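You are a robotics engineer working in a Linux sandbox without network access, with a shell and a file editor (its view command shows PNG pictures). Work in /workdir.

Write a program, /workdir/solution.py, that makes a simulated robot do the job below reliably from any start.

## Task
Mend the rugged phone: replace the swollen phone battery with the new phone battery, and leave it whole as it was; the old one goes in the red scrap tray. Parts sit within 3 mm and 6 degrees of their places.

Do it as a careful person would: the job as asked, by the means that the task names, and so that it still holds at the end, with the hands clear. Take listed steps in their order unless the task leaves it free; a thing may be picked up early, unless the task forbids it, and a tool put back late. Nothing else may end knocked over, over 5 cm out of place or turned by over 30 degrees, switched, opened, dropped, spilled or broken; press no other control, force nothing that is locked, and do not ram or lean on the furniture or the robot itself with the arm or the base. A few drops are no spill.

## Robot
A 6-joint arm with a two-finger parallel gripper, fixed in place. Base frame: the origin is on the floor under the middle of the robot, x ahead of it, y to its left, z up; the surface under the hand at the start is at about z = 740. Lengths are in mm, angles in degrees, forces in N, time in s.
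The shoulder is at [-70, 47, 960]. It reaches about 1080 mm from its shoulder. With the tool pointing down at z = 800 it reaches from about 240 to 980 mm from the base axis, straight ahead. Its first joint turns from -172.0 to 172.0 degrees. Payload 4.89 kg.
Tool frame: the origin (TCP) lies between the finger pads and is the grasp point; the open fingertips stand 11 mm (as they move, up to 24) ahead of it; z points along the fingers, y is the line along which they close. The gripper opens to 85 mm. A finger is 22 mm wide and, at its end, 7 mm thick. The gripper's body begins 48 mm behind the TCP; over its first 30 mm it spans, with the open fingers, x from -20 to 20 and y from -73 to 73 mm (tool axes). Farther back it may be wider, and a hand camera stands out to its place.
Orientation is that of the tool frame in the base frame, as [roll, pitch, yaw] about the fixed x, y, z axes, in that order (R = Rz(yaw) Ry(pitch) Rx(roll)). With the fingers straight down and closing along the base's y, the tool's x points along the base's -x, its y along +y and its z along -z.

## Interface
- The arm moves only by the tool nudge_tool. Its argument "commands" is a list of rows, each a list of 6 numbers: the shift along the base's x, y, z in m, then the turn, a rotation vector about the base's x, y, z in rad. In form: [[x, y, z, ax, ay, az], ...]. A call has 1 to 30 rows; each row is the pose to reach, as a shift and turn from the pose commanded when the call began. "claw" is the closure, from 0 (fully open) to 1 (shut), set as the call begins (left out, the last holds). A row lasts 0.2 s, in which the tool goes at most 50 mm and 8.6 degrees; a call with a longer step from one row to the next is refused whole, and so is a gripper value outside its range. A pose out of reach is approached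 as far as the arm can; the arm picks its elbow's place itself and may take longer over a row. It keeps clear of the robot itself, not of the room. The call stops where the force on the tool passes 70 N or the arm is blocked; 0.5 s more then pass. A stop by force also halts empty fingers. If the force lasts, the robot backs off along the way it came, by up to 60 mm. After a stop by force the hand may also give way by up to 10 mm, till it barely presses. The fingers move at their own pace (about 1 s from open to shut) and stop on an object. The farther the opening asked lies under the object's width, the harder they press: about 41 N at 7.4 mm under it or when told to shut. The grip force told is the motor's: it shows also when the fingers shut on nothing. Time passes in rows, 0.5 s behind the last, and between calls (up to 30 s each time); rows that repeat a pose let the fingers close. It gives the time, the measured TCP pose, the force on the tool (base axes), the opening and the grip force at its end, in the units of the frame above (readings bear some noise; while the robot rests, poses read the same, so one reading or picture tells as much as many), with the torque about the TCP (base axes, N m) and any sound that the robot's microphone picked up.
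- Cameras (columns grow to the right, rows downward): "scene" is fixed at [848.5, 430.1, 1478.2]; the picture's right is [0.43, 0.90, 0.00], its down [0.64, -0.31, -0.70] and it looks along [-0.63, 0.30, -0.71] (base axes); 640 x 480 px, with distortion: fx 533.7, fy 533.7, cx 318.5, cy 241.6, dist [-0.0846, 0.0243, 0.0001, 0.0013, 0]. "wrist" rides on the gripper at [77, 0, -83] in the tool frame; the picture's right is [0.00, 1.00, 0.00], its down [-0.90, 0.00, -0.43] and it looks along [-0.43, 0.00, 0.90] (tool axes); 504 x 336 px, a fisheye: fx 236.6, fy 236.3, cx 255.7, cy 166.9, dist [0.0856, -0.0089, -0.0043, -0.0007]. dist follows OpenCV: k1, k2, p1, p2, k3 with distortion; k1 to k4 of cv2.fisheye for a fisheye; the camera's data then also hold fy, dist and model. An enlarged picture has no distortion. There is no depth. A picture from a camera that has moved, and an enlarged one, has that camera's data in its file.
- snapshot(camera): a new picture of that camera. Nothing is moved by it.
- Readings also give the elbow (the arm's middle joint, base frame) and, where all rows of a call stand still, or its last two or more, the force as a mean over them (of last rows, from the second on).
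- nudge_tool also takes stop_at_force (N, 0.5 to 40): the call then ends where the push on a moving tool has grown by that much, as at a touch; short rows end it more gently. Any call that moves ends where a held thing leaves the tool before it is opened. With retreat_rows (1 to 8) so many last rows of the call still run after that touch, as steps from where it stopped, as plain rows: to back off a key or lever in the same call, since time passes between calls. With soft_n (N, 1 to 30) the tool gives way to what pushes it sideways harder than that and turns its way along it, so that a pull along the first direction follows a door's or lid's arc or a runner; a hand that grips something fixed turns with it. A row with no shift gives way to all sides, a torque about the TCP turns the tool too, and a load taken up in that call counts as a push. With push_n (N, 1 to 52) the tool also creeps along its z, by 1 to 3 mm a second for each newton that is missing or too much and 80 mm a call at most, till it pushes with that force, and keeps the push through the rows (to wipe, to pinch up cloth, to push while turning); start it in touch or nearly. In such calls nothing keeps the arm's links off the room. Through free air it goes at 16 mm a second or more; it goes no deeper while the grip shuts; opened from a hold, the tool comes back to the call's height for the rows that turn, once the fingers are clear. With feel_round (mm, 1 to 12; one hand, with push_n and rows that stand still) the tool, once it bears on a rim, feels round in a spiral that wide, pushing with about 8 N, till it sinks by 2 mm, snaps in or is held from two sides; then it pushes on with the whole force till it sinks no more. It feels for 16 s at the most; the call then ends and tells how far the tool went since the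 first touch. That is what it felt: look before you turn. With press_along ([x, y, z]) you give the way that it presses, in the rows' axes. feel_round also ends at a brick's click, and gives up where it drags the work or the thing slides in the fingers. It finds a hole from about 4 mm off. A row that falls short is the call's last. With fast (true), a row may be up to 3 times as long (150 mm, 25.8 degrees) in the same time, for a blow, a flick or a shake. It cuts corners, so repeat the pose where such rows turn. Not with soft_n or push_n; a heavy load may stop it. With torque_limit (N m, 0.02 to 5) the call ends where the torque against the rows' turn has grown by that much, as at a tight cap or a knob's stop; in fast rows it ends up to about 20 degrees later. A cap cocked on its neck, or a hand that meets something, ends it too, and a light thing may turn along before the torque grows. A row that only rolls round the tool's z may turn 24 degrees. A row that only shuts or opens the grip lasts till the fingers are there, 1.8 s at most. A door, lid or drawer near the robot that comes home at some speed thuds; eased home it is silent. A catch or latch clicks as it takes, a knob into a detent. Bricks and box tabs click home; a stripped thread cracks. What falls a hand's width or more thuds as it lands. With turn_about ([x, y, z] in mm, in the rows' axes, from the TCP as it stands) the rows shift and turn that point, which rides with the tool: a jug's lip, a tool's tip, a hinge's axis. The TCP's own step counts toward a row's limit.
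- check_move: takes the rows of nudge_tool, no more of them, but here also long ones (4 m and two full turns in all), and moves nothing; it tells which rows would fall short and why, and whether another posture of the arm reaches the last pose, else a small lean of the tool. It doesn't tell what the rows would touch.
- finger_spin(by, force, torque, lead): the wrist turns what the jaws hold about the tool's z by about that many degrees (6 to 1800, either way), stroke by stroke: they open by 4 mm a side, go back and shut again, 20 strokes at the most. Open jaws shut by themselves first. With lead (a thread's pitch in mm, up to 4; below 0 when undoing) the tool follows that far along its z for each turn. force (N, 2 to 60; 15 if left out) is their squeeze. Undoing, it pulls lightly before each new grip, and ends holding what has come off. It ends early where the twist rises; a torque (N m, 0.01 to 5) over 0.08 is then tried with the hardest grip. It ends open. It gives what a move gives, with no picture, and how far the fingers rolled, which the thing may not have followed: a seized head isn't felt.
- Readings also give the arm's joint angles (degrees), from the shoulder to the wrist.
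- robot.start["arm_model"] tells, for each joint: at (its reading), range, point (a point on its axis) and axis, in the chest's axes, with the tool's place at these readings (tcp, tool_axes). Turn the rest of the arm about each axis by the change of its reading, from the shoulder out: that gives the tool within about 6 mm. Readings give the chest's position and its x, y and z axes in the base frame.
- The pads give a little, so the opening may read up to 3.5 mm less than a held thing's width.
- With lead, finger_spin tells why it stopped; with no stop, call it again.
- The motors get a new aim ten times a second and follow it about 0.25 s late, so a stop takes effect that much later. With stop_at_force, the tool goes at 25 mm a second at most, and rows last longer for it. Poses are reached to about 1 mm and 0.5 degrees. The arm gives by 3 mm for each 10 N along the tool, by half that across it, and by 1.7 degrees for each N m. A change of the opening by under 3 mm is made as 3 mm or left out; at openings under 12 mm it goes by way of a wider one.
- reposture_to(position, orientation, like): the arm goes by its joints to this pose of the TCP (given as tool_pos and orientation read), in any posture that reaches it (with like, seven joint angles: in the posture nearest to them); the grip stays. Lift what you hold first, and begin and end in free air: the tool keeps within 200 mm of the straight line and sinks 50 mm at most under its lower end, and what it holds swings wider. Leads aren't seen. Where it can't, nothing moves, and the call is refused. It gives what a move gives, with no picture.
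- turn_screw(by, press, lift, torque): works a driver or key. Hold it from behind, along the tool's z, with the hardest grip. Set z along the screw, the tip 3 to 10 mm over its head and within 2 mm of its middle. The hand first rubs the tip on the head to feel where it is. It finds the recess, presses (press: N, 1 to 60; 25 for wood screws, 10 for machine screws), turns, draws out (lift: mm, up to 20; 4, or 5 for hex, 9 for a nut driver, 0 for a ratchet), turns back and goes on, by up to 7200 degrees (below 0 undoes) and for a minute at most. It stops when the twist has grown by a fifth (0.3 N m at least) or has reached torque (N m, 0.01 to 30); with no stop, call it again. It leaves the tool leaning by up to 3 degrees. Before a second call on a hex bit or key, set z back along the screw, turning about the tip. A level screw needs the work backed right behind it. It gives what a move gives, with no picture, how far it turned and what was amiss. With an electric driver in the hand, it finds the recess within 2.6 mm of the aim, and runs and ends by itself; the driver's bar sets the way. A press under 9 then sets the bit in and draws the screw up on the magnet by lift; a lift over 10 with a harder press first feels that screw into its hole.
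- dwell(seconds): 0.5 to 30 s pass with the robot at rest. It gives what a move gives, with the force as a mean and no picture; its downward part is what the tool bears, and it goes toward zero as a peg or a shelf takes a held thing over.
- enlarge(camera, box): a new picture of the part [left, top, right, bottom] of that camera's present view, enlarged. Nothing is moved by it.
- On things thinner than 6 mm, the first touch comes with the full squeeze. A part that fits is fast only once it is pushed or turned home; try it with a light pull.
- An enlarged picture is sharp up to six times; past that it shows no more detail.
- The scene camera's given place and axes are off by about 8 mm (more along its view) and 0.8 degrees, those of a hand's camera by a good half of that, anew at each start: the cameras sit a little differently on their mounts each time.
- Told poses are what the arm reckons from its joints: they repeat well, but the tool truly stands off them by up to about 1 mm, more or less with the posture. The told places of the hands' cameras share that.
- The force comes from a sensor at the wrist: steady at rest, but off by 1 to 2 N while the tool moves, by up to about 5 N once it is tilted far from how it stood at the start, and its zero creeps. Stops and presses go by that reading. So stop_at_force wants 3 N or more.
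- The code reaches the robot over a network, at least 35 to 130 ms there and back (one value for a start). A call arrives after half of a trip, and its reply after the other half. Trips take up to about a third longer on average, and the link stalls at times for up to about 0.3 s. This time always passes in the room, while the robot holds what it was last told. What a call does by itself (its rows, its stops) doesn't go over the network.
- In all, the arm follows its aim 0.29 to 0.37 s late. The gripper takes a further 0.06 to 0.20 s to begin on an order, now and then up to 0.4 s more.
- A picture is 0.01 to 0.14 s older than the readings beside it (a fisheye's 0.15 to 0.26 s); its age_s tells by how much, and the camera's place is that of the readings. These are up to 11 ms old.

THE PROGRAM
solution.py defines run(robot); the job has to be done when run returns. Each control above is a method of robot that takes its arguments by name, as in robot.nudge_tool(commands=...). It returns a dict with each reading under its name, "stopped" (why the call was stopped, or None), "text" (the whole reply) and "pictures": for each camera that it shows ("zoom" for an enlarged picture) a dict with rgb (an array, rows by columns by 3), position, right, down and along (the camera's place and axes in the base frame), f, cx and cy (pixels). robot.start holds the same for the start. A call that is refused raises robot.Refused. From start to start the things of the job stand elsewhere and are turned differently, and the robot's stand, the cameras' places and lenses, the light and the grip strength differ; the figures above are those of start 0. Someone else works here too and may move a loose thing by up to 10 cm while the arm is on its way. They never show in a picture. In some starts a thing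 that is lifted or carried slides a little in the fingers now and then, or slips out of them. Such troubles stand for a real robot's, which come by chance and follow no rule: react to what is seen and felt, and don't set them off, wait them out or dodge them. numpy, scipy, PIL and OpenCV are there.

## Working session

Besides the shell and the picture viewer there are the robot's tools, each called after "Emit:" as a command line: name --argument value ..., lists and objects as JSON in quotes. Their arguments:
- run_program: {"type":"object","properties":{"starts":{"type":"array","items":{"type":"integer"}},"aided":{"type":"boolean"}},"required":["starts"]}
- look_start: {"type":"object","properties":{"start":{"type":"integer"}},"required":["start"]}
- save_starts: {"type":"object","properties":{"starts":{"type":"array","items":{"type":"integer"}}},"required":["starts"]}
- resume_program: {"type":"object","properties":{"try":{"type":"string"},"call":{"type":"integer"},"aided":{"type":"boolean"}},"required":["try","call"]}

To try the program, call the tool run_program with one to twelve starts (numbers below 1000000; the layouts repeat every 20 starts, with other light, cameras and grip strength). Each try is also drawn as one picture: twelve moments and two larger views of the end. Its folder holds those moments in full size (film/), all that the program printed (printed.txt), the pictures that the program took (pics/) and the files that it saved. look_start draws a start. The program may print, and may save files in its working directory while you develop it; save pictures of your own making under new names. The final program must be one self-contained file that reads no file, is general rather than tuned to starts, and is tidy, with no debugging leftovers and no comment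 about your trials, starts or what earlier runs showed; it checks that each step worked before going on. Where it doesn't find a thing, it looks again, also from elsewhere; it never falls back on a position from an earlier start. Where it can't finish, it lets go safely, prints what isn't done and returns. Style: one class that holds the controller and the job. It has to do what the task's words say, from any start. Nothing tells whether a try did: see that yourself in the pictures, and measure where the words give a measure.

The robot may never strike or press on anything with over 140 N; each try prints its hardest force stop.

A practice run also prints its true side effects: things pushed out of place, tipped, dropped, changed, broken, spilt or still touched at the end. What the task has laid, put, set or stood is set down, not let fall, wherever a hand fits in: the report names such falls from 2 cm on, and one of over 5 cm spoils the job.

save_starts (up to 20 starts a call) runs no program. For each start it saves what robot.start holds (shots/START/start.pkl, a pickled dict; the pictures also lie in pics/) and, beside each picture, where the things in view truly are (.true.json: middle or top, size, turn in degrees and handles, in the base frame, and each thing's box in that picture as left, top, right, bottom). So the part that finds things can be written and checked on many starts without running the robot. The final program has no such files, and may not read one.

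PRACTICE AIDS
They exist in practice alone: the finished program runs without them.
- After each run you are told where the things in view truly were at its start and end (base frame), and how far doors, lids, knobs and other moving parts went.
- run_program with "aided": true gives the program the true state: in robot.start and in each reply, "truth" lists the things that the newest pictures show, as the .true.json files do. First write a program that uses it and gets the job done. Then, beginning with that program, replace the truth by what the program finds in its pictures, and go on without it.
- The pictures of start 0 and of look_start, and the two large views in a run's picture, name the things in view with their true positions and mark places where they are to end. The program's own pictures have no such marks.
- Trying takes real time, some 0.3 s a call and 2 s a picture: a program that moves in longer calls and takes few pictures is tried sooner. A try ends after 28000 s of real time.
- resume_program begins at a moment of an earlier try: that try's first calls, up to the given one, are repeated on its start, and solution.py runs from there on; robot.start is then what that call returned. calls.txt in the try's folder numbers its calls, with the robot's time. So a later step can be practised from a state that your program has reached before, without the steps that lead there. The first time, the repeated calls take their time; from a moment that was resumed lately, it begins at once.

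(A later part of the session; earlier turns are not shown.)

```bash
cd /workdir && ls && wc -l src/*.py && cat build.py
```

```text
__pycache__
ba.py
build.py
clean_v5.py
dev.py
dl12.npy
dv.py
e1.py
e2.py
e3.py
e4.py
e5.py
e6.py
ed.py
keep146
lib.py
mkset.py
mont.py
pics
rep.py
runs
rv.py
shieldset.pkl
shots
show.py
solution.py
src
src_v1
src_v2
src_v3
src_v4
src_v5
st.py
st2.py
start0
strip.py
t1.py
t10.py
t11.py
t12.py
t13.py
t14.py
t15.py
t16.py
t17.py
t2.py
t20.py
t21.py
t22.py
t23.py
t24.py
t25.py
t3.py
t4.py
t5.py
t6.py
t7.py
t8.py
t9.py
tune.py
v
vt.py
   73 src/debug.py
   24 src/drops.py
   18 src/inject.py
   19 src/inject2.py
   14 src/inject3.py
   17 src/inject4.py
  570 src/job.py
  212 src/shapes.py
  308 src/vision.py
  102 src/vision2.py
 1357 total
import sys
R=lambda n: open('/workdir/src/%s.py'%n).read()
s=R('vision').replace('#SHAPES\n',R('shapes'))+R('vision2')+R('job')
if len(sys.argv)>1:
    s+=R('debug')
    if len(sys.argv)>2: s=s.replace('def run(robot):\n    j =',R(sys.argv[2])+'\ndef run(robot):\n    j =').replace('#HOOK','hook(j)')
open('/workdir/solution.py','w').write(s)
```

```bash
cd /workdir && cat src/shapes.py
```

```text
# How far a fit may stray from its guess: x, y, z and the turns about them.
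LYING = (5, 5, 0.15, 0.1, 0.1, 5)
ROUGHLY = (15, 15, 10, 1, 1, 8)
ANYHOW = (10, 10, 10, 15, 15, 15)
HELD = (3, 2, 0.2, 0.2, 0.3, 4)
CARRIED = (0.3, 0.5, 0.5, 0.2, 1, 2)
SLID = (5, 0.5, 5, 0.2, 1, 2)
SURE = 0.6              # the score from which a fit is trusted
SLIDES = [(0, 0, -z) for z in np.arange(1, 8, 1.2)] + [(x, 0, 0) for x in np.arange(-6.5, 7)]

TABLE_GUESS = 740.0
PHONE_FLOOR = 22.0      # of the phone's inside, over the table
TRAY_FLOOR = 4.0
CARRY_HEIGHT = 41.0     # of a carried part's underside, over the table
FINGERS_DOWN = pose(turn=(0, 180, 0))


class Setback(Exception):
    """A step didn't work and is worth another try."""


class Failure(Exception):
    """The job can't be finished."""


def describe(name, blocks, marks=None, **traits):
    """A thing made of blocks, with its origin on its underside.

    bulk       the blocks that fingers passing by have to keep out of
    marks      the edges that show from above when it lies flat
    hull       the edges that show from any side
    shows      whether it is looked for from a direction with this z
    tint       points that have its telling colour, and that colour
    lettering  the strokes that are printed on it
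    seat       its x in the phone
    snaps      whether it has to be pressed home there
    grip       the x at which it is taken for fitting, and the fingertips' height
    holds      the ways to pinch it, the best first
    rests      the directions that may point up when it is put down, the best first
    parking    about where on the bench it is put down
    """
    corners = np.vstack([grid(block[:2], block[2:4], block[4:]) for block in blocks])
    low, high = corners.min(0), corners.max(0)
    traits = {"bulk": blocks, "shows": lambda z: z > 0.7, "tint": None, "lettering": None, "snaps": False,
              "rests": [UP], "parking": (-25, -115), **traits}
    return SimpleNamespace(name=name, blocks=blocks, marks=marks, corners=corners, low=low, high=high, height=high[2],
                           middle=(low + high) / 2, extent=np.hypot(*(high - low)[:2]) / 2, **traits)


def hold(axis, block, cost=0.0, squeeze=85.0, tilts=(0, 180)):
    """A pinch along an axis: the pads should cover the block and are told to close `squeeze` under its width.
    It serves only for a part whose tilt lies between `tilts`."""
    low, high = np.array(block[::2], float), np.array(block[1::2], float)
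    width = (high - low)[axis]
    return SimpleNamespace(axis=axis, width=width, patch=grid(*np.linspace(low, high, 6).T), cost=cost, tilts=tilts,
                           shut=max(width - squeeze, 0))


def walls(x, y, thickness, top):
    return [(-x, x, y - thickness, y, 0, top), (-x, x, -y, thickness - y, 0, top),
            (x - thickness, x, -y, y, 0, top), (-x, thickness - x, -y, y, 0, top)]


def cover():
    blocks = [(-78, 78, -36, 36, 0, 16), (-17.4, 17.4, -17.4, 17.4, 16, 27)]
    marks = shape(box(-74.6, 74.6, -32.6, 32.6, 12.55, WARM, 5, radius=3.4, corner=4),
                  box(-72, -52.1, -2.9, 32.9, 16, -WARM, 2.5), ring(0, 0, 15.95, 25.6, -WARM, 36, radius=1.4))
    return describe("back cover", blocks, marks, hull=marks, seat=0, grip=(0, 17), snaps=True, parking=(0, -235),
                    holds=[hold(1, (-8, 8, -17.4, 17.4, 18, 26)), hold(0, (-17.4, 17.4, -8, 8, 18, 26), 0.5)])


def shield():
    blocks = [(-12.9, 12.9, -28.4, 28.4, 11, 12), (-10, 4, -28.3, -20.5, 0, 11.3), (-10, 4, 20.5, 28.3, 0, 11.3)]
    holes = moved(np.vstack([ring(-3, y, 2, 0, -LIGHT, 8) for y in (-24.5, 24.5)]), pose(turn=(180, 0, 0)))
    letters = [[(-7.1, -1.7), (-7.1, 1.7), (-5.2, 1.7), (-4.7, 0.9), (-5.3, 0), (-7.1, 0)],
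               [(-5.3, 0), (-4.5, -0.9), (-5.1, -1.7), (-7.1, -1.7)],
               [(-3.2, -1.8), (-1.6, 1.8), (0, -1.8)], [(-2.6, -0.7), (-0.6, -0.7)],
               [(0.5, 1.7), (7.4, 1.7)], [(2, 1.7), (2, -1.8)], [(5.9, 1.7), (5.9, -1.8)]]
    return describe("connector shield", blocks, shape(box(-12.8, 12.8, -28.3, 28.3, 12, ANY, 1.5)),
                    hull=shape(holes, *(silhouette(block, ANY, 2, 0.5) for block in blocks), blocks=blocks),
                    bulk=[(-12.9, 12.9, -28.4, 28.4, 0, 12)], shows=lambda z: abs(z) > 0.2, lettering=letters,
                    seat=-21, grip=(-2, 5.5), snaps=True,
                    holds=[hold(1, (-9, 4, -28.35, 28.35, 2, 12)),
                           hold(0, (-12.9, 12.9, -8, 8, 7, 11), 1.5, tilts=(0, 70)),
                           *(hold(0, (-10, 4, y - 3, y + 3, 1, 8), 2, tilts=(110, 180)) for y in (-24.5, 24.5))],
                    rests=[UP, unit(np.array([1, 0, 0.25]))])


def plug():
    blocks = [(-6, 6, -9, 9, 0, 9.4), (4, 21, -7, 7, 8.5, 9.5)]
    patch = box(-4.5, 4.5, -7, 7, 9.6, -WARM, 0.8)
    return describe("battery connector", blocks, shape(patch, box(6.5, 21, -7, 7, 9.5, WARM, 0.8, sides="SEN")),
                    hull=shape(patch[::2], silhouette(blocks[0], WARM, 1.2, 0.8), silhouette(blocks[1], WARM, 1.2, 0.5),
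                               blocks=blocks),
                    bulk=[(-6, 21, -9, 9, 0, 9.5)], shows=lambda z: True,
                    tint=(grid((-3, 0, 3, 9, 13, 17), [0], [8]), 3 * WARM / 8),
                    seat=-27.1, grip=(-0.5, 4.7), snaps=True, rests=[UP, np.array([1.0, 0, 0])],
                    holds=[hold(1, (-5, 5, -9, 9, 1, 9)), hold(2, (-5, 5, -8, 8, 0, 9.6)),
                           hold(0, (-6, 6, -7, 7, 1, 7), 3, tilts=(140, 180)),
                           hold(0, (-6, 21, -6, 6, 5, 8.5), 18, squeeze=3.5, tilts=(0, 110))])


def battery(name, stripe, label_height):
    block = (-36, 36, -23, 23, 0, 9)
    marks = shape(box(-33, 33, 8, 20, label_height, stripe, 2.5),
                  box(-33, 33, -20, 8.5, label_height, LIGHT, 1.8, sides="E"),
                  box(-36, -33.1, -10.9, 10.9, 9.1, WARM, 0.7, sides="SEN"))
    return describe(name, [block], marks, hull=shape(marks.edges, silhouette(block, ANY, 3, 3)),
                    tint=(grid(range(-28, 29, 4), [14], [8]), stripe), seat=23.2, grip=(0, 1.3),
                    holds=[hold(1, (-8, 8, -23, 23, 1.5, 4.5)), hold(0, (-36, 36, -8, 8, 1.5, 4.5), 0.7)])


COVER, SHIELD, PLUG = cover(), shield(), plug()
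OLD_BATTERY, NEW_BATTERY = battery("swollen battery", -GREEN, 7.1), battery("new battery", GREEN, 9.1)
TRAY = describe("scrap tray", [(-70, 70, -52, 52, 0, TRAY_FLOOR)] + walls(70, 52, 4, 22),
                shape(box(-68.5, 68.5, -50.5, 50.5, 20.5, -GREEN, 4, radius=1.5, corner=12)))
JIG = describe("phone in its jig", [(-113, 113, -52, 52, 0, 12), *walls(82.5, 40, 4, 26.5),
                                    *((-x, x, -y, y, 0, PHONE_FLOOR) for x, y in ((82, 40), (98, 28), (110, 7)))])
THINGS = [COVER, SHIELD, PLUG, OLD_BATTERY, NEW_BATTERY, TRAY, JIG]


def gap_to(thing, place, points):
    """How far points are from a thing's outline as seen from above; negative inside it."""
    local = apply(np.linalg.inv(place), points)
    return np.maximum(thing.low - local, local - thing.high)[..., :2].max(-1)


def distance_to(blocks, place, points):
    """How far points are from blocks at a place; negative inside them."""
    local, blocks = apply(np.linalg.inv(place), points)[..., None, :], np.array(blocks)
    return np.maximum(blocks[:, ::2] - local, local - blocks[:, 1::2]).max(-1).min(-1)


# ---------------------------------------------------------------------------------------------
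# The hand. A grip is a part, the hold on it and its pose in the tool frame.
# ---------------------------------------------------------------------------------------------

# The outside of the gripper's body, the camera and the wrist, in the tool frame.
HAND = np.vstack([grid((-22, 22), (-73, -36, 0, 36, 73), (-48, -78)), grid((52, 77, 102), (-25, 0, 25), (-58, -108)),
                  grid((-55, 55), (-55, 55), (-150, -300))])
PLAY = 9.0              # by which the fingers open wider than a part
MOST_LEAN = 56.0


def closure(opening):
    return float(np.clip(1 - opening / 85, 0, 1))


def fingertip(opening):
    """How far the fingertips stand ahead of the TCP."""
    return float(np.interp(opening, [20, 28, 36.3, 46.5, 60.9, 70.5, 85.2], [24, 23.6, 23, 21.7, 18.7, 16.1, 11]))


@functools.cache
def finger_points(width):
    """Points in the space that the fingers pass through as they close on `width`, in the tool frame."""
    x, out, back, side = grid(np.linspace(-11, 11, 7), np.linspace(0, 1, 4), (0, 3, 5, 10, 18, 30), (-1, 1)).T
    thickness = np.where(np.abs(x) < 8, np.interp(back, [3, 5, 10], [7, 12.3, 14.5]), 7)
    y = width / 2 + 2.2 + out * (PLAY / 2 + thickness - 2.5)
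    return np.column_stack([x, side * y, fingertip(width) - back])


def grip_on(part, pinch, tool, place):
    return SimpleNamespace(part=part, hold=pinch, in_hand=between(tool, place))


def grasps(part, place):
    """Yields the holds and tool poses with which the pads cover enough of a part, each with a cost."""
    for pinch, side in itertools.product(part.holds, (1, -1)):
        across, patch, tip = side * place[:3, pinch.axis], apply(place, pinch.patch), fingertip(pinch.width)
        if abs(across[2]) > 0.8 or not pinch.tilts[0] <= tilt_of(place) <= pinch.tilts[1]:
            continue
        down, steepest = unit(across * across[2] - UP), pose(patch.mean(0))
        steepest[:3, :3] = np.column_stack([np.cross(across, down), across, down])
        for lean, shift, depth in grid(np.linspace(-55, 55, 13), (-8, -4, 0, 4, 8), (-3, -1.5, 0, 1.5, 3, 4.5)):
            tool = steepest @ pose(turn=(0, lean, 0)) @ pose((shift, 0, depth - tip))
            x, _, z = apply(np.linalg.inv(tool), patch).T
            covered = np.mean((np.abs(x) < 11.01) & (z < tip + 0.01))
            if covered > 0.3 and lean_of(tool) < MOST_LEAN:
                yield pinch, tool, pinch.cost + 3 * (1 - covered) + (lean_of(tool) / 50) ** 2 + abs(shift) / 20


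def lean_of(tool):
    return tilt_of(tool @ FINGERS_DOWN)


def stances(grip, tool):
    """Yields the tool's orientations in which a gripped part may be put down, each with a cost. A part that
    is let go a little short of a rest tips onto it; at worst it is put down as it was found."""
    ups = [(tool[2, :3], 14)]
    for rank, rest in enumerate(grip.part.rests):
        up = grip.in_hand[:3, :3] @ rest
        turn = turn_of(swing(up, -UP))
        for short in {min(ease, np.linalg.norm(turn)) for ease in (0, 8, 16)}:
            ups.append((apply(pose(turn=short * unit(turn)), up), 7 * rank + short / 12))
    for up, cost in ups:
        stance = swing(apply(FINGERS_DOWN, up), UP) @ FINGERS_DOWN
        fall = lowest(stance @ grip.in_hand, grip.part.corners) - lowest(stance, finger_points(grip.hold.width))
        if lean_of(stance) < MOST_LEAN and fall < 7:
            yield stance, cost + max(fall, 0) / 3 + (lean_of(stance) / 50) ** 2


def lowest(place, points):
    return apply(place, points)[:, 2].min()


def standing(grip, tool, spot):
    """The tool pose, turned as `tool`, at which the gripped part or a finger just stands on a spot."""
    x, y, _ = spot[:3, 3] - apply(tool @ grip.in_hand, grip.part.middle)
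    bottom = min(lowest(tool @ grip.in_hand, grip.part.corners), lowest(tool, finger_points(grip.hold.width)))
    return level(x, y, spot[2, 3] - bottom) @ tool
```

```bash
cd /workdir && sed -n 1,300p src/job.py
```

```text
class PhoneRepair:
    """Drives the arm and swaps the phone's battery."""

    def __init__(self, robot):
        self.robot = robot
        self.reading = robot.start
        self.aim = self.tool()
        self.lens = between(self.tool(), camera_pose(robot.start["pictures"]["wrist"]))
        self.mount = np.eye(4)      # correction of the hand camera's told pose
        self.table = TABLE_GUESS
        self.phone = None           # middle of the phone's inside, x away from its camera end
        self.bench = None           # on the table under the phone, with the robot towards -y
        self.places = {}            # where each thing was last seen or left
        self.seats = {}             # where the phone's parts sat, by their x in the phone
        self.fallen = set()         # the parts that have slipped and not been seen since
        self.fitted = set()         # the parts that were pressed home
        self.spots = []             # free places on the table for the part at hand
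        self.grip = None
        self.sounds = ""
        self.failures = []          # the holds that were tried on the part at hand, so far in vain
        self.random = np.random.default_rng(0)

    # ----- The arm -----

    def tool(self):
        matrix = pose(self.reading["tool_pos"])
        matrix[:3, :3] = Rotation.from_euler("xyz", self.reading["orientation"], degrees=True).as_matrix()
        return matrix

    def wrist_angle(self, target):
        """About the last joint's angle at a pose, taken nearest to the middle of its range."""
        tool = self.tool()
        bearing = np.degrees(np.arctan2(target[1, 3], target[0, 3]) - np.arctan2(tool[1, 3], tool[0, 3]))
        return wrap(self.reading["joint angles"][-1] + bearing - yaw_of(target) + yaw_of(tool))

    def path(self, start, target, step, turn=8.0):
        """Poses along a straight line, turning the way that the wrist allows."""
        spin = wrap(yaw_of(target) - yaw_of(start))
        if abs(spin) > 20:
            spin += 360 * round((self.wrist_angle(start) - self.wrist_angle(target) - spin) / 360)
        lean = turn_of(between(level(yaw=spin) @ start, target))
        shift = target[:3, 3] - start[:3, 3]
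        count = int(max(np.linalg.norm(shift) / step, (abs(spin) + np.linalg.norm(lean)) / turn)) + 1
        poses = []
        for share in np.arange(1, count + 1) / count:
            poses.append(level(yaw=share * spin) @ start @ pose(turn=share * lean))
            poses[-1][:3, 3] = start[:3, 3] + share * shift
        return poses

    def rows(self, poses):
        return [np.r_[(p - self.aim)[:3, 3] / 1000, np.radians(turn_of(p @ np.linalg.inv(self.aim)))].tolist()
                for p in poses]

    def can_reach(self, targets):
        poses = [self.aim]
        for target in targets:
            poses += self.path(poses[-1], target, 500, 60)
        try:
            return "fall short" not in self.robot.check_move(commands=self.rows(poses[1:]))["text"]
        except self.robot.Refused:
            return False

    def nudge(self, poses, **options):
        """Runs one call through these poses and tells whether it was stopped."""
        self.reading = self.robot.nudge_tool(commands=self.rows(poses), **options)
        text, stopped = self.reading["text"], self.reading["stopped"] is not None
        short = "out of reach" in text or (not stopped and np.linalg.norm((self.tool() - poses[-1])[:3, 3]) > 20)
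        self.aim = self.tool() if stopped or short else poses[-1]
        self.sounds += " ".join(line for line in text.splitlines() if line.startswith("heard"))
        if self.grip and self.reading["opening"] < max(self.grip.hold.width - 4, self.grip.hold.shut + 1):
            self.fallen.add(self.grip.part.name)
            raise Setback(f"the {self.open_hand().name} slipped out of the fingers")
        if short:
            raise Setback("a pose was out of reach")
        return stopped

    def glide(self, target, step=40.0, rest=2, **options):
        """Moves in a straight line and tells whether it was stopped."""
        poses = self.path(self.aim, target, step)
        for first in range(0, len(poses), 20):
            if self.nudge(poses[first:first + 20] + poses[-1:] * (rest if first + 20 >= len(poses) else 0), **options):
                return True
        return False

    def move(self, target, **options):
        if self.glide(target, **options):
            raise Setback(f"a move was {self.reading['stopped']}")

    def feel(self, target, step=1.5, force=3.0):
        """Creeps towards the target and tells whether something was touched."""
        return self.glide(target, step=step, rest=1, stop_at_force=force)

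    def settle(self, target):
        """Goes to a pose and trims off the sideways error that the joints' friction leaves."""
        self.move(target, step=10)
        for _ in range(3):
            error = (target[:3, 3] - self.tool()[:3, 3]) * [1, 1, 0]
            if np.linalg.norm(error) < 0.5:
                break
            self.move(pose(0.7 * error) @ self.aim)

    def rise(self, z, step=25.0):
        if z > self.aim[2, 3] + 1:
            self.move(level(z=z - self.aim[2, 3]) @ self.aim, step=step, rest=0)

    def aloft(self, tool, grip=None):
        """The tool pose, raised if need be so that the hand and its load pass over everything on the table."""
        load = lowest(tool @ grip.in_hand, grip.part.corners) if grip else lowest(tool, finger_points(20)) - 15
        return level(z=max(0, self.table + CARRY_HEIGHT - min(load, lowest(tool, HAND)))) @ tool

    def travel(self, target, **options):
        """Goes up, across and down."""
        step, above = 15 if self.grip else 40, self.aloft(target, self.grip)
        self.rise(self.aloft(self.aim, self.grip)[2, 3], step)
        if above[2, 3] > target[2, 3] + 1:
            self.move(above, step=step, rest=0, **options)
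        self.move(target, step=step, **options)

    def fingers(self, opening, rows=4):
        self.nudge([self.aim] * rows, claw=closure(opening))

    def open_hand(self):
        """Opens the fingers a little and returns the part that they held."""
        grip, self.grip = self.grip, None
        self.places[grip.part.name] = self.tool() @ grip.in_hand
        self.fingers(grip.hold.width + PLAY - 1)
        return grip.part

    # ----- The cameras -----

    def look(self, point, radius, camera="wrist"):
        """An enlarged picture of what lies within `radius` of a point."""
        lens, on_hand = self.robot.start["pictures"][camera], camera == "wrist"
        ray = apply(np.linalg.inv(self.tool() @ self.lens @ self.mount if on_hand else camera_pose(lens)), point)
        angle = np.arctan2(np.hypot(*ray[:2]), ray[2])
        off_axis = angle * (1 + lens["dist"][0] * angle ** 2) if on_hand else np.tan(angle)
        centre = np.array([lens["cx"], lens["cy"]]) + lens["f"] * off_axis * unit(ray[:2])
        size = np.array(lens["rgb"].shape[1::-1])
        half = np.minimum(max(lens["f"] * np.arctan(radius / np.linalg.norm(ray)), 36), size / 2)
        centre = np.clip(centre, half, size - half)
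        corners = [int(round(v)) for v in (*(centre - half), *(centre + half))]
        picture = self.robot.enlarge(camera=camera, box=corners)["pictures"]["zoom"]
        told = camera_pose(picture)
        if on_hand:
            told[:3, 3] = self.tool()[:3, 3] - told[:3, :3] @ np.linalg.inv(self.lens)[:3, 3]
        return SimpleNamespace(rgb=np.asarray(picture["rgb"], np.float32), f=picture["f"], told=told,
                               centre=np.array([picture["cx"], picture["cy"]]), opening=self.reading["opening"],
                               camera=told @ self.mount if on_hand else told, tool=self.tool() if on_hand else None)

    def look_at(self, thing, place, margin, camera="wrist"):
        return self.look(apply(place, thing.middle + UP * thing.height / 2), thing.extent + margin, camera)

    def hover(self, place, height, ahead=0.0, opening=85.0):
        """Brings the hand, fingers down, `height` over the table above a place, or as near to it as the arm gets."""
        target = level(*place[:2, 3], self.table + height, yaw_of(place)) @ level(x=ahead) @ FINGERS_DOWN
        target[:2, 3] *= max(1.0, np.interp(height, [100, 230], [330, 445]) / np.linalg.norm(target[:2, 3]))
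        while np.linalg.norm(target[:2, 3]) > 800 and not self.can_reach([level(z=20) @ target]):
            target[:2, 3] *= 0.98
        self.travel(target, claw=closure(opening))

    def upright(self, place, limit=90):
        """The level frame at a place, turned round if the wrist would else be twisted past `limit`."""
        frame = level(*place[:3, 3], yaw_of(place))
        return frame if abs(self.wrist_angle(frame @ FINGERS_DOWN)) <= limit else frame @ level(yaw=180)

    def recognise(self, thing, centre, half, height=0.0, camera="wrist"):
        """Searches around a point for a thing that lies about level, and confirms it in a closer picture."""
        view = self.look(np.r_[centre[:2], self.table], half + thing.extent, camera)
        for guess in level_fits(view, thing, level(*centre[:2], self.table + height), half)[:3]:
            found = identify([self.look_at(thing, guess.place, 15, camera)], thing, thing.marks, guess.place, ROUGHLY)
            if found.score > SURE:
                return found.place
        return None

    # ----- Getting to know the phone -----

    def find_phone(self):
        """Finds the closed phone with the scene camera, else with the hand's, staying above the leaflet."""
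        scene = camera_pose(self.robot.start["pictures"]["scene"])
        centre = scene[:3, 3] + scene[:3, 2] * (self.table - scene[2, 3]) / scene[2, 2]
        self.rise(self.table + 320)
        bearing = np.degrees(np.arctan2(centre[1], centre[0]))
        for offset in (0, -28, 28, -56, 56):
            hint = self.recognise(COVER, centre, 550, PHONE_FLOOR, "scene")
            spots = [] if hint is None else [(self.upright(hint), 70)]
            for spot, half in spots + [(level(yaw=bearing + offset) @ level(x=580), 250)]:
                self.hover(spot, 320)
                place = self.recognise(COVER, spot[:3, 3], half, PHONE_FLOOR)
                if place is not None:
                    return level(*place[:3, 3], yaw_of(place))
        raise Setback("the phone wasn't found")

    def calibrate(self):
        """Views the phone from several sides and feels its height; that gives its pose and the camera's mounting."""
        lid = self.find_phone()
        facing = 0 if np.linalg.inv(lid)[1, 3] < 0 else 180
        sightings = []
        for yaw, height, ahead in ((0, 200, -100), (0, 200, 50), (90, 130, 10),
                                   (180, 130, 10), (180, 200, 30), (0, 110, 10)):
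            self.hover(lid @ level(yaw=facing + yaw), height, ahead)
            view = self.look_at(COVER, lid, 28)
            for guess in level_fits(view, COVER, lid, 45)[:1]:
                found = fit([view], COVER.marks, guess.place, ANYHOW, 3)
                sightings += found.sightings if found.score > SURE else []
        if len(sightings) < 5:
            raise Setback("the phone wasn't seen well enough")
        _, lid = adjust(sightings, lid, 100)
        self.hover(lid @ level(yaw=facing), lid[2, 3] - self.table + COVER.height + 50, opening=14)
        if not self.feel(level(z=-55) @ self.aim, step=2.5):
            raise Setback("the phone's cover wasn't felt")
        lid[2, 3] = self.tool()[2, 3] - fingertip(self.reading["opening"]) - COVER.height
        self.mount, self.phone = adjust(sightings, lid, 0.001)
        self.bench = self.phone @ level(z=-PHONE_FLOOR, yaw=facing)
        self.table = self.bench[2, 3]
        self.places = {part.name: self.seat(part) for part in (COVER, SHIELD, PLUG, OLD_BATTERY)}
        self.places[JIG.name] = self.bench
        return True

    def seat(self, part):
        return self.seats.get(part.seat, self.phone @ level(x=part.seat))

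    def is_seated(self, part, place, slack=1.0):
        offset = between(self.seat(part), place)
        return np.linalg.norm(offset[:3, 3]) < 1.6 * slack and np.linalg.norm(turn_of(offset)) < 2.5 * slack

    # ----- Finding things -----

    def known(self, but=None):
        return [(thing, self.places[thing.name]) for thing in THINGS if thing.name in self.places and thing is not but]

    def room(self, points, but=None):
        """How far points are from the table and from the things on it; negative inside them."""
        distances = [distance_to(thing.bulk, place, points) for thing, place in self.known(but)]
        return np.min([points[..., 2] - self.table, *distances], axis=0)

    def support(self, thing, place):
        """The height at which a thing rests if it lies flat on the table, the jig, the phone or the tray."""
        column = np.r_[place[:2, 3], self.table] + np.arange(30.0)[:, None] * UP
        inside = [distance_to(base.blocks, frame, column + 0.5 * UP) < 0 for base, frame in self.known(thing)
                  if base is JIG or base is TRAY]
        return self.table + np.any(inside, axis=0).sum()

    def lies_flat(self, thing, place, slack=0.5):
        return tilt_of(place) < min(2 * slack, 6) and abs(place[2, 3] - self.support(thing, place)) < slack

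    def measure(self, thing, guess):
        """The pose of a thing that lies flat near `guess`, seen from close above, or None."""
        if guess is None:
            return None
        guess = level(*guess[:2, 3], self.support(thing, guess), yaw_of(guess))
        height = guess[2, 3] - self.table + thing.height + 30 + 0.6 * thing.extent
        self.hover(self.upright(guess, self.twist_limit(thing)), max(height, 75), ahead=10)
        views = [self.look_at(thing, guess, 14)]
        flat = identify(views, thing, thing.marks, guess, LYING, 5)
        loose = fit(views, thing.marks, flat.place, ANYHOW, 1.5)
        offset = between(flat.place, loose.place)
        if flat.score > SURE and (flat.score > loose.score - 0.15 or (abs(offset[2, 3]) < 1.5 and tilt_of(offset) < 3)):
            return level(*flat.place[:2, 3], guess[2, 3], yaw_of(flat.place))
        return None

    def scan(self, thing, x, y, yaw=0):
        """The pose of a thing that lies flat in the wider surroundings of a point of the bench, or None."""
        spot = self.bench @ level(x, min(y, 90), 0, yaw)
        self.hover(spot, 230, ahead=20)
        return self.measure(thing, self.recognise(thing, spot[:3, 3], 170))

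    def survey(self, thing, x, y, half, yaw):
        """The pose of a part that has fallen within `half` of a point of the bench, seen from three sides, or None."""
        centre, views = apply(self.bench, (x, y, 15)), []
        for dx, dy, _ in apply(level(yaw=yaw), [(-25, 0, 0), (-25, -110, 0), (-125, 0, 0)]):
            self.hover(self.bench @ level(x + dx, min(y + dy, 65), 0, yaw), 135, ahead=77)
            views.append(self.look(centre, max(half, 45) + thing.extent))
        for found in fallen_fits(views, thing, centre, half, lambda points: self.room(points, thing))[:1]:
            if found.score > (0.5 if thing.lettering else SURE):
                flat = self.measure(thing, found.place) if self.lies_flat(thing, found.place, 1.3) else None
                return found.place if flat is None else flat
        return None

    def searches(self, thing, side):
        """Yields what each look for a thing finds: at its last place, around that, and all over the bench."""
        known = thing.name in self.places
        last = self.places[thing.name] if known else self.recognise(thing, self.bench[:3, 3], 450, camera="scene")
        x, y, _ = (0, 0, 0) if last is None else between(self.bench, last)[:3, 3]
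        may_have_fallen = known and thing is not TRAY
        if known and thing.name not in self.fallen and self.lies_flat(thing, last, 7):
            yield self.measure(thing, last)
            yield self.scan(thing, x, y)
        for half, yaw in itertools.product((70, 25), (0, 180)) if may_have_fallen else ():
            yield self.survey(thing, x, y, half, yaw)
        for yaw in (0, 90):
            for spot in [(x, y), *grid((0, -190, 190), (20, -170))]:
                yield self.scan(thing, *spot, yaw)
        for pitch, half in ((110, 65), (45, 25)) if may_have_fallen else ():
            for dx, dy in grid((0, -pitch, pitch), (0, -pitch, pitch))[1:]:
                yield self.survey(thing, x + dx, y + dy, half, side)

    def observe(self, thing):
        """Returns a thing's pose, searching for it if it has moved."""
```

```bash
cd /workdir && sed -n 300,570p src/job.py
```

```text
        """Returns a thing's pose, searching for it if it has moved."""
        for place in itertools.chain(self.searches(thing, side=0), self.searches(thing, side=180)):
            if place is not None:
                self.places[thing.name] = place
                self.fallen.discard(thing.name)
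                return place
        raise Failure(f"the {thing.name} wasn't found")

    def free_spots(self, part):
        """The barest places for a part on the table in front of the phone, the best first."""
        cell, span = 2.0, (260, 160)
        need = 2 * (((part.high - part.low)[1::-1] / 2 + (30, 22)) / cell).astype(int) + 1
        points, costs = [], []
        for x in (0, -170, 170):
            frame = self.bench @ level(x, -180)
            self.hover(frame, 260, ahead=20)
            free = bare_table(self.look(frame[:3, 3], 330), frame, span, cell)
            cells = apply(frame, grid(*(np.arange(-s, s + 1, cell) for s in span), [0]))
            for known in self.known():
                free &= gap_to(*known, cells).reshape(free.shape) > 0
            clutter = 1 - cv2.blur(np.float32(free), need[::-1].tolist(), borderType=cv2.BORDER_CONSTANT).ravel()
            points.append(cells)
            costs.append(np.linalg.norm(cells - apply(self.bench, (*part.parking, 0)), axis=1) + 3e4 * clutter +
                         10 * np.maximum(390 - np.linalg.norm(cells[:, :2], axis=1), 0))
            if costs[-1].min() < 200:
                break
        points, costs, spots = np.vstack(points), np.concatenate(costs), []
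        for _ in range(3):
            spots.append(level(*points[costs.argmin()], yaw_of(self.phone)))
            costs[np.linalg.norm(points - spots[-1][:3, 3], axis=1) < 60] = np.inf
        return spots

    # ----- Choosing a grip -----

    @staticmethod
    def twist_limit(thing):
        return 140 if thing.snaps else 90

    def fitting_grip(self, part, place):
        """The grip from straight above with which a part is fitted, or None if it doesn't lie flat and free."""
        pinch, (x, tip) = part.holds[0], part.grip
        frame = self.upright(place @ level(x, 0, tip), self.twist_limit(part))
        tool = frame @ level(z=fingertip(pinch.width)) @ FINGERS_DOWN
        free = len(self.failures) < 2 and self.room(apply(tool, finger_points(pinch.width)), part).min() > 0.9
        if self.lies_flat(part, place) and (free or self.is_seated(part, place, 2.5)):
            return grip_on(part, pinch, tool, place)
        return None

    def hand_room(self, tool, part):
        """How far the hand's body, camera and wrist stay from the things, the leaflet and the arm's own links."""
        points = apply(tool, HAND)
        _, y, z = apply(np.linalg.inv(self.bench), points).T
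        leaflet = 0.8 * (max(80, between(self.bench, tool)[1, 3] + 50) + 0.73 * z - y)
        inward = tool[:2, 2] @ unit(tool[:2, 3])
        return min(self.room(points, part).min(), leaflet.min(), 100 * (0.75 - inward))

    def turned(self, grip, stance, spot):
        """The tool poses at which a gripped part stands on a spot; it is best laid along it, with little twist."""
        def cost(tool):
            across = abs((tool @ grip.in_hand)[:3, 1] @ spot[:3, 0])
            return 2 * across + abs(self.wrist_angle(tool) - 40) / 180

        tools = [standing(grip, level(yaw=yaw_of(spot) + yaw) @ stance, spot) for yaw in (0, 90, 180, 270)]
        return sorted((tool for tool in tools if abs(self.wrist_angle(tool)) < 155), key=cost)

    def plan_transfer(self, part, place, spot):
        """A grip on a part, however it lies, and the tool pose that stands it on a spot as upright as can be.
        After a failure, other holds and directions are preferred."""
        grip = self.fitting_grip(part, place)
        if grip:
            return grip, self.turned(grip, FINGERS_DOWN, spot)[0]
        variety = functools.cache(lambda *direction: self.random.normal(0, 0.35 * len(self.failures)))
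        options = []
        for pinch, tool, cost in grasps(part, place):
            fingers, twist = apply(tool, finger_points(pinch.width)), abs(self.wrist_angle(tool))
            room = min(self.room(fingers, part).min(), distance_to(part.blocks, place, fingers).min())
            if room > -4 and twist < 155 and self.hand_room(tool, part) > 4:
                cost += 0.6 * max(2 - room, 0) + 4 * max(0.4 - room, 0) + twist / 250
                cost += 2 * sum(failed is pinch for failed in self.failures) ** 2 + variety(*np.round(tool[:3, 2], 2))
                grip = grip_on(part, pinch, tool, place)
                options += [(cost + extra, tool, grip, stance) for stance, extra in stances(grip, tool)]
        tried = set()
        for _, tool, grip, stance in sorted(options, key=lambda option: option[0]):
            for goal in self.turned(grip, stance, spot)[:2]:
                kind = tuple(np.round(np.r_[turn_of(tool), turn_of(goal)] / 5))
                if kind not in tried and len(tried) < 60 and self.hand_room(goal, part) > 4:
                    tried.add(kind)
                    if self.can_reach([self.aloft(tool), tool, self.aloft(tool, grip), self.aloft(goal, grip), goal]):
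                        return grip, goal
        raise Setback(f"there is no way to take the {part.name}")

    # ----- Handling parts -----

    def pick(self, grip, place):
        """Closes the fingers on a part; tells whether they got as deep as they should."""
        part, width = grip.part, grip.hold.width
        self.failures.append(grip.hold)
        if self.is_seated(part, place):
            self.seats.setdefault(part.seat, level(*place[:3, 3], yaw_of(self.phone)))
        grasp = place @ np.linalg.inv(grip.in_hand)
        back = unit(UP - grasp[:3, 1] * grasp[2, 1])
        depth = (apply(place, part.corners) @ back).max() - (apply(grasp, finger_points(width)) @ back).min() + 6
        self.travel(pose(depth * back) @ grasp, claw=closure(width + PLAY))
        self.settle(pose(depth * back) @ grasp)
        self.feel(pose(-depth * back) @ self.aim, step=3, force=4)
        short = (self.tool() - grasp)[:3, 3] @ back
        if short > 3:
            raise Setback(f"the fingers found no room beside the {part.name}")
        self.fitted.discard(part.name)
        self.fingers(grip.hold.shut, rows=5)
        if abs(self.reading["opening"] - width) > min(3.5, width - grip.hold.shut - 1.5):
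            self.fingers(width + PLAY)
            raise Setback(f"the fingers didn't close on the {part.name}")
        centred, grip.in_hand = grip.in_hand[1, 3], between(self.tool(), place)
        grip.in_hand[1, 3] = centred
        self.grip = grip
        return short < 1.5

    def lift(self):
        self.move(level(z=10) @ self.aim, step=2, rest=0)

    def release(self):
        part = self.open_hand()
        self.move(level(z=part.height + 5) @ self.aim, step=6, rest=0)

    def set_down(self, tool, spots):
        """Lowers the held part, with the tool turned as given, onto one spot after another; tells if one was free."""
        for spot in spots:
            goal = standing(self.grip, tool, spot)
            self.travel(self.aloft(goal, self.grip))
            if not self.feel(level(z=10) @ goal, step=5, force=4):
                self.feel(level(z=-8) @ goal)
            if self.tool()[2, 3] < goal[2, 3] + 8.5:
                return True
        return False

    def transfer(self, part, place, spots):
        grip, goal = self.plan_transfer(part, place, spots[0])
        self.pick(grip, place)
        self.lift()
        if not self.set_down(goal, spots):
            raise Setback(f"no place was free for the {part.name}")
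        self.release()
        self.failures.clear()

    def check_grip(self, spread, reach):
        """Measures where the held part sits in the fingers, also if it has slid; tells whether it was made out."""
        part, expected = self.grip.part, self.tool() @ self.grip.in_hand
        views = [self.look_at(part, expected, 10)]
        found = fit(views, part.marks, expected, spread, reach)
        slid = max((fit(views, part.marks, expected @ pose(slide), CARRIED, 1.5) for slide in SLIDES),
                   key=lambda result: result.score)
        if slid.score > found.score + 0.1:
            found = fit(views, part.marks, slid.place, SLID, 1.5)
        if found.score > SURE:
            self.grip.in_hand = between(self.tool(), found.place)
        return found.score > SURE

    def tool_for(self, place):
        return place @ np.linalg.inv(self.grip.in_hand)

    def height_over(self, seat):
        return between(seat, self.tool() @ self.grip.in_hand)[2, 3]

    def press(self, force):
        """Pushes down till the wrist reads that force or a catch snaps."""
        for _ in range(6):
            missing = force - self.reading["wrist_force"][2]
            if missing < 2 or "snap" in self.sounds:
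                break
            self.glide(level(z=-min(missing / 2.6, 4)) @ self.aim, step=1.5)

    def insert(self):
        """Lowers the held part into its seat, feeling about for it, and presses it home."""
        part, seat = self.grip.part, self.seat(self.grip.part)
        self.travel(self.tool_for(level(z=14) @ seat))
        for tries, (dx, dy) in enumerate(((0, 0), (0, 0), (0.8, 0), (-0.8, 0), (0, 0.8), (0, -0.8))):
            if not self.check_grip(CARRIED, 1.5) and tries:
                raise Setback(f"the {part.name} has shifted in the fingers")
            self.settle(self.tool_for(seat @ level(dx, dy, 6)))
            self.sounds, rest = "", self.reading["wrist_force"][2]
            self.feel(level(z=-9) @ self.aim, step=1)
            self.press(rest + 8)
            if self.height_over(seat) < (3.3 if part.snaps else 1.6):
                if part.snaps:
                    self.press(rest + 40)
                if not part.snaps or "snap" in self.sounds:
                    self.move(level(z=self.tool()[2, 3] - 0.7 - self.aim[2, 3]) @ self.aim, step=5, rest=1)
                    self.fitted.add(part.name)
                    return self.release()
            self.move(self.tool_for(level(z=12) @ seat), step=4)
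        raise Setback(f"the {part.name} didn't go in")

    # ----- The job. Each step looks first: it returns True if its work is done, and else does it. -----

    def take_out(self, part):
        place = self.observe(part)
        if self.lies_flat(part, place) and place[2, 3] < self.table + 1:
            return True
        return self.transfer(part, place, self.spots)

    def scrap(self, part):
        tray = self.observe(TRAY)
        place = self.observe(part)
        if self.lies_flat(part, place, 3) and gap_to(TRAY, tray, apply(place, part.corners)).max() < 0:
            return True
        return self.transfer(part, place, [tray @ level(z=TRAY_FLOOR)])

    def put_in(self, part):
        place = self.observe(part)
        if part.name in self.fitted and self.is_seated(part, place):
            return True
        grip = self.fitting_grip(part, place)
        if grip is None:
            return self.transfer(part, place, self.spots)
        deep = self.pick(grip, place)
        self.failures.clear()
        self.check_grip(HELD, 3)
        self.lift()
        if not deep:
            raise Setback(f"the {part.name} sits too low in the fingers")
        return self.insert()

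    def let_go(self):
        """Stands whatever is held on the table, or else on what lies there."""
        if self.grip:
            self.set_down(self.aim, self.spots)
            self.release()
            self.spots = []

    def persist(self, step, *parts):
        """Repeats a step till it finds its work done."""
        self.failures, self.spots = [], []
        for _ in range(16):
            try:
                self.let_go()
                for part in parts:
                    self.spots = self.spots or self.free_spots(part)
                if step(*parts):
                    return
            except (Setback, self.robot.Refused) as setback:
                print(f"Trying again: {setback}.")
                self.spots = self.spots if self.grip else []
        raise Failure("a step kept failing")

    def run(self):
        steps = [("find the phone", self.calibrate),
                 ("take off the back cover", self.take_out, COVER),
                 ("take off the connector shield", self.take_out, SHIELD),
                 ("unplug the battery connector", self.take_out, PLUG),
                 ("put the swollen battery in the scrap tray", self.scrap, OLD_BATTERY),
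                 ("put in the new battery", self.put_in, NEW_BATTERY),
                 ("plug in the battery connector", self.put_in, PLUG),
                 ("fit the connector shield", self.put_in, SHIELD),
                 ("fit the back cover", self.put_in, COVER),
                 ("see that the swollen battery is still in the tray", self.scrap, OLD_BATTERY)]
        try:
            while steps:
                self.persist(*steps[0][1:])
                print(f"Done: {steps.pop(0)[0]}.")
        except Failure as trouble:
            print(f"Stopped: {trouble}. Not done: {'; '.join(step[0] for step in steps)}.")
        try:
            self.let_go()
            self.rise(self.table + 140)
        except (Setback, self.robot.Refused) as trouble:
            print(f"The hand isn't clear: {trouble}.")


def run(robot):
    PhoneRepair(robot).run()
```

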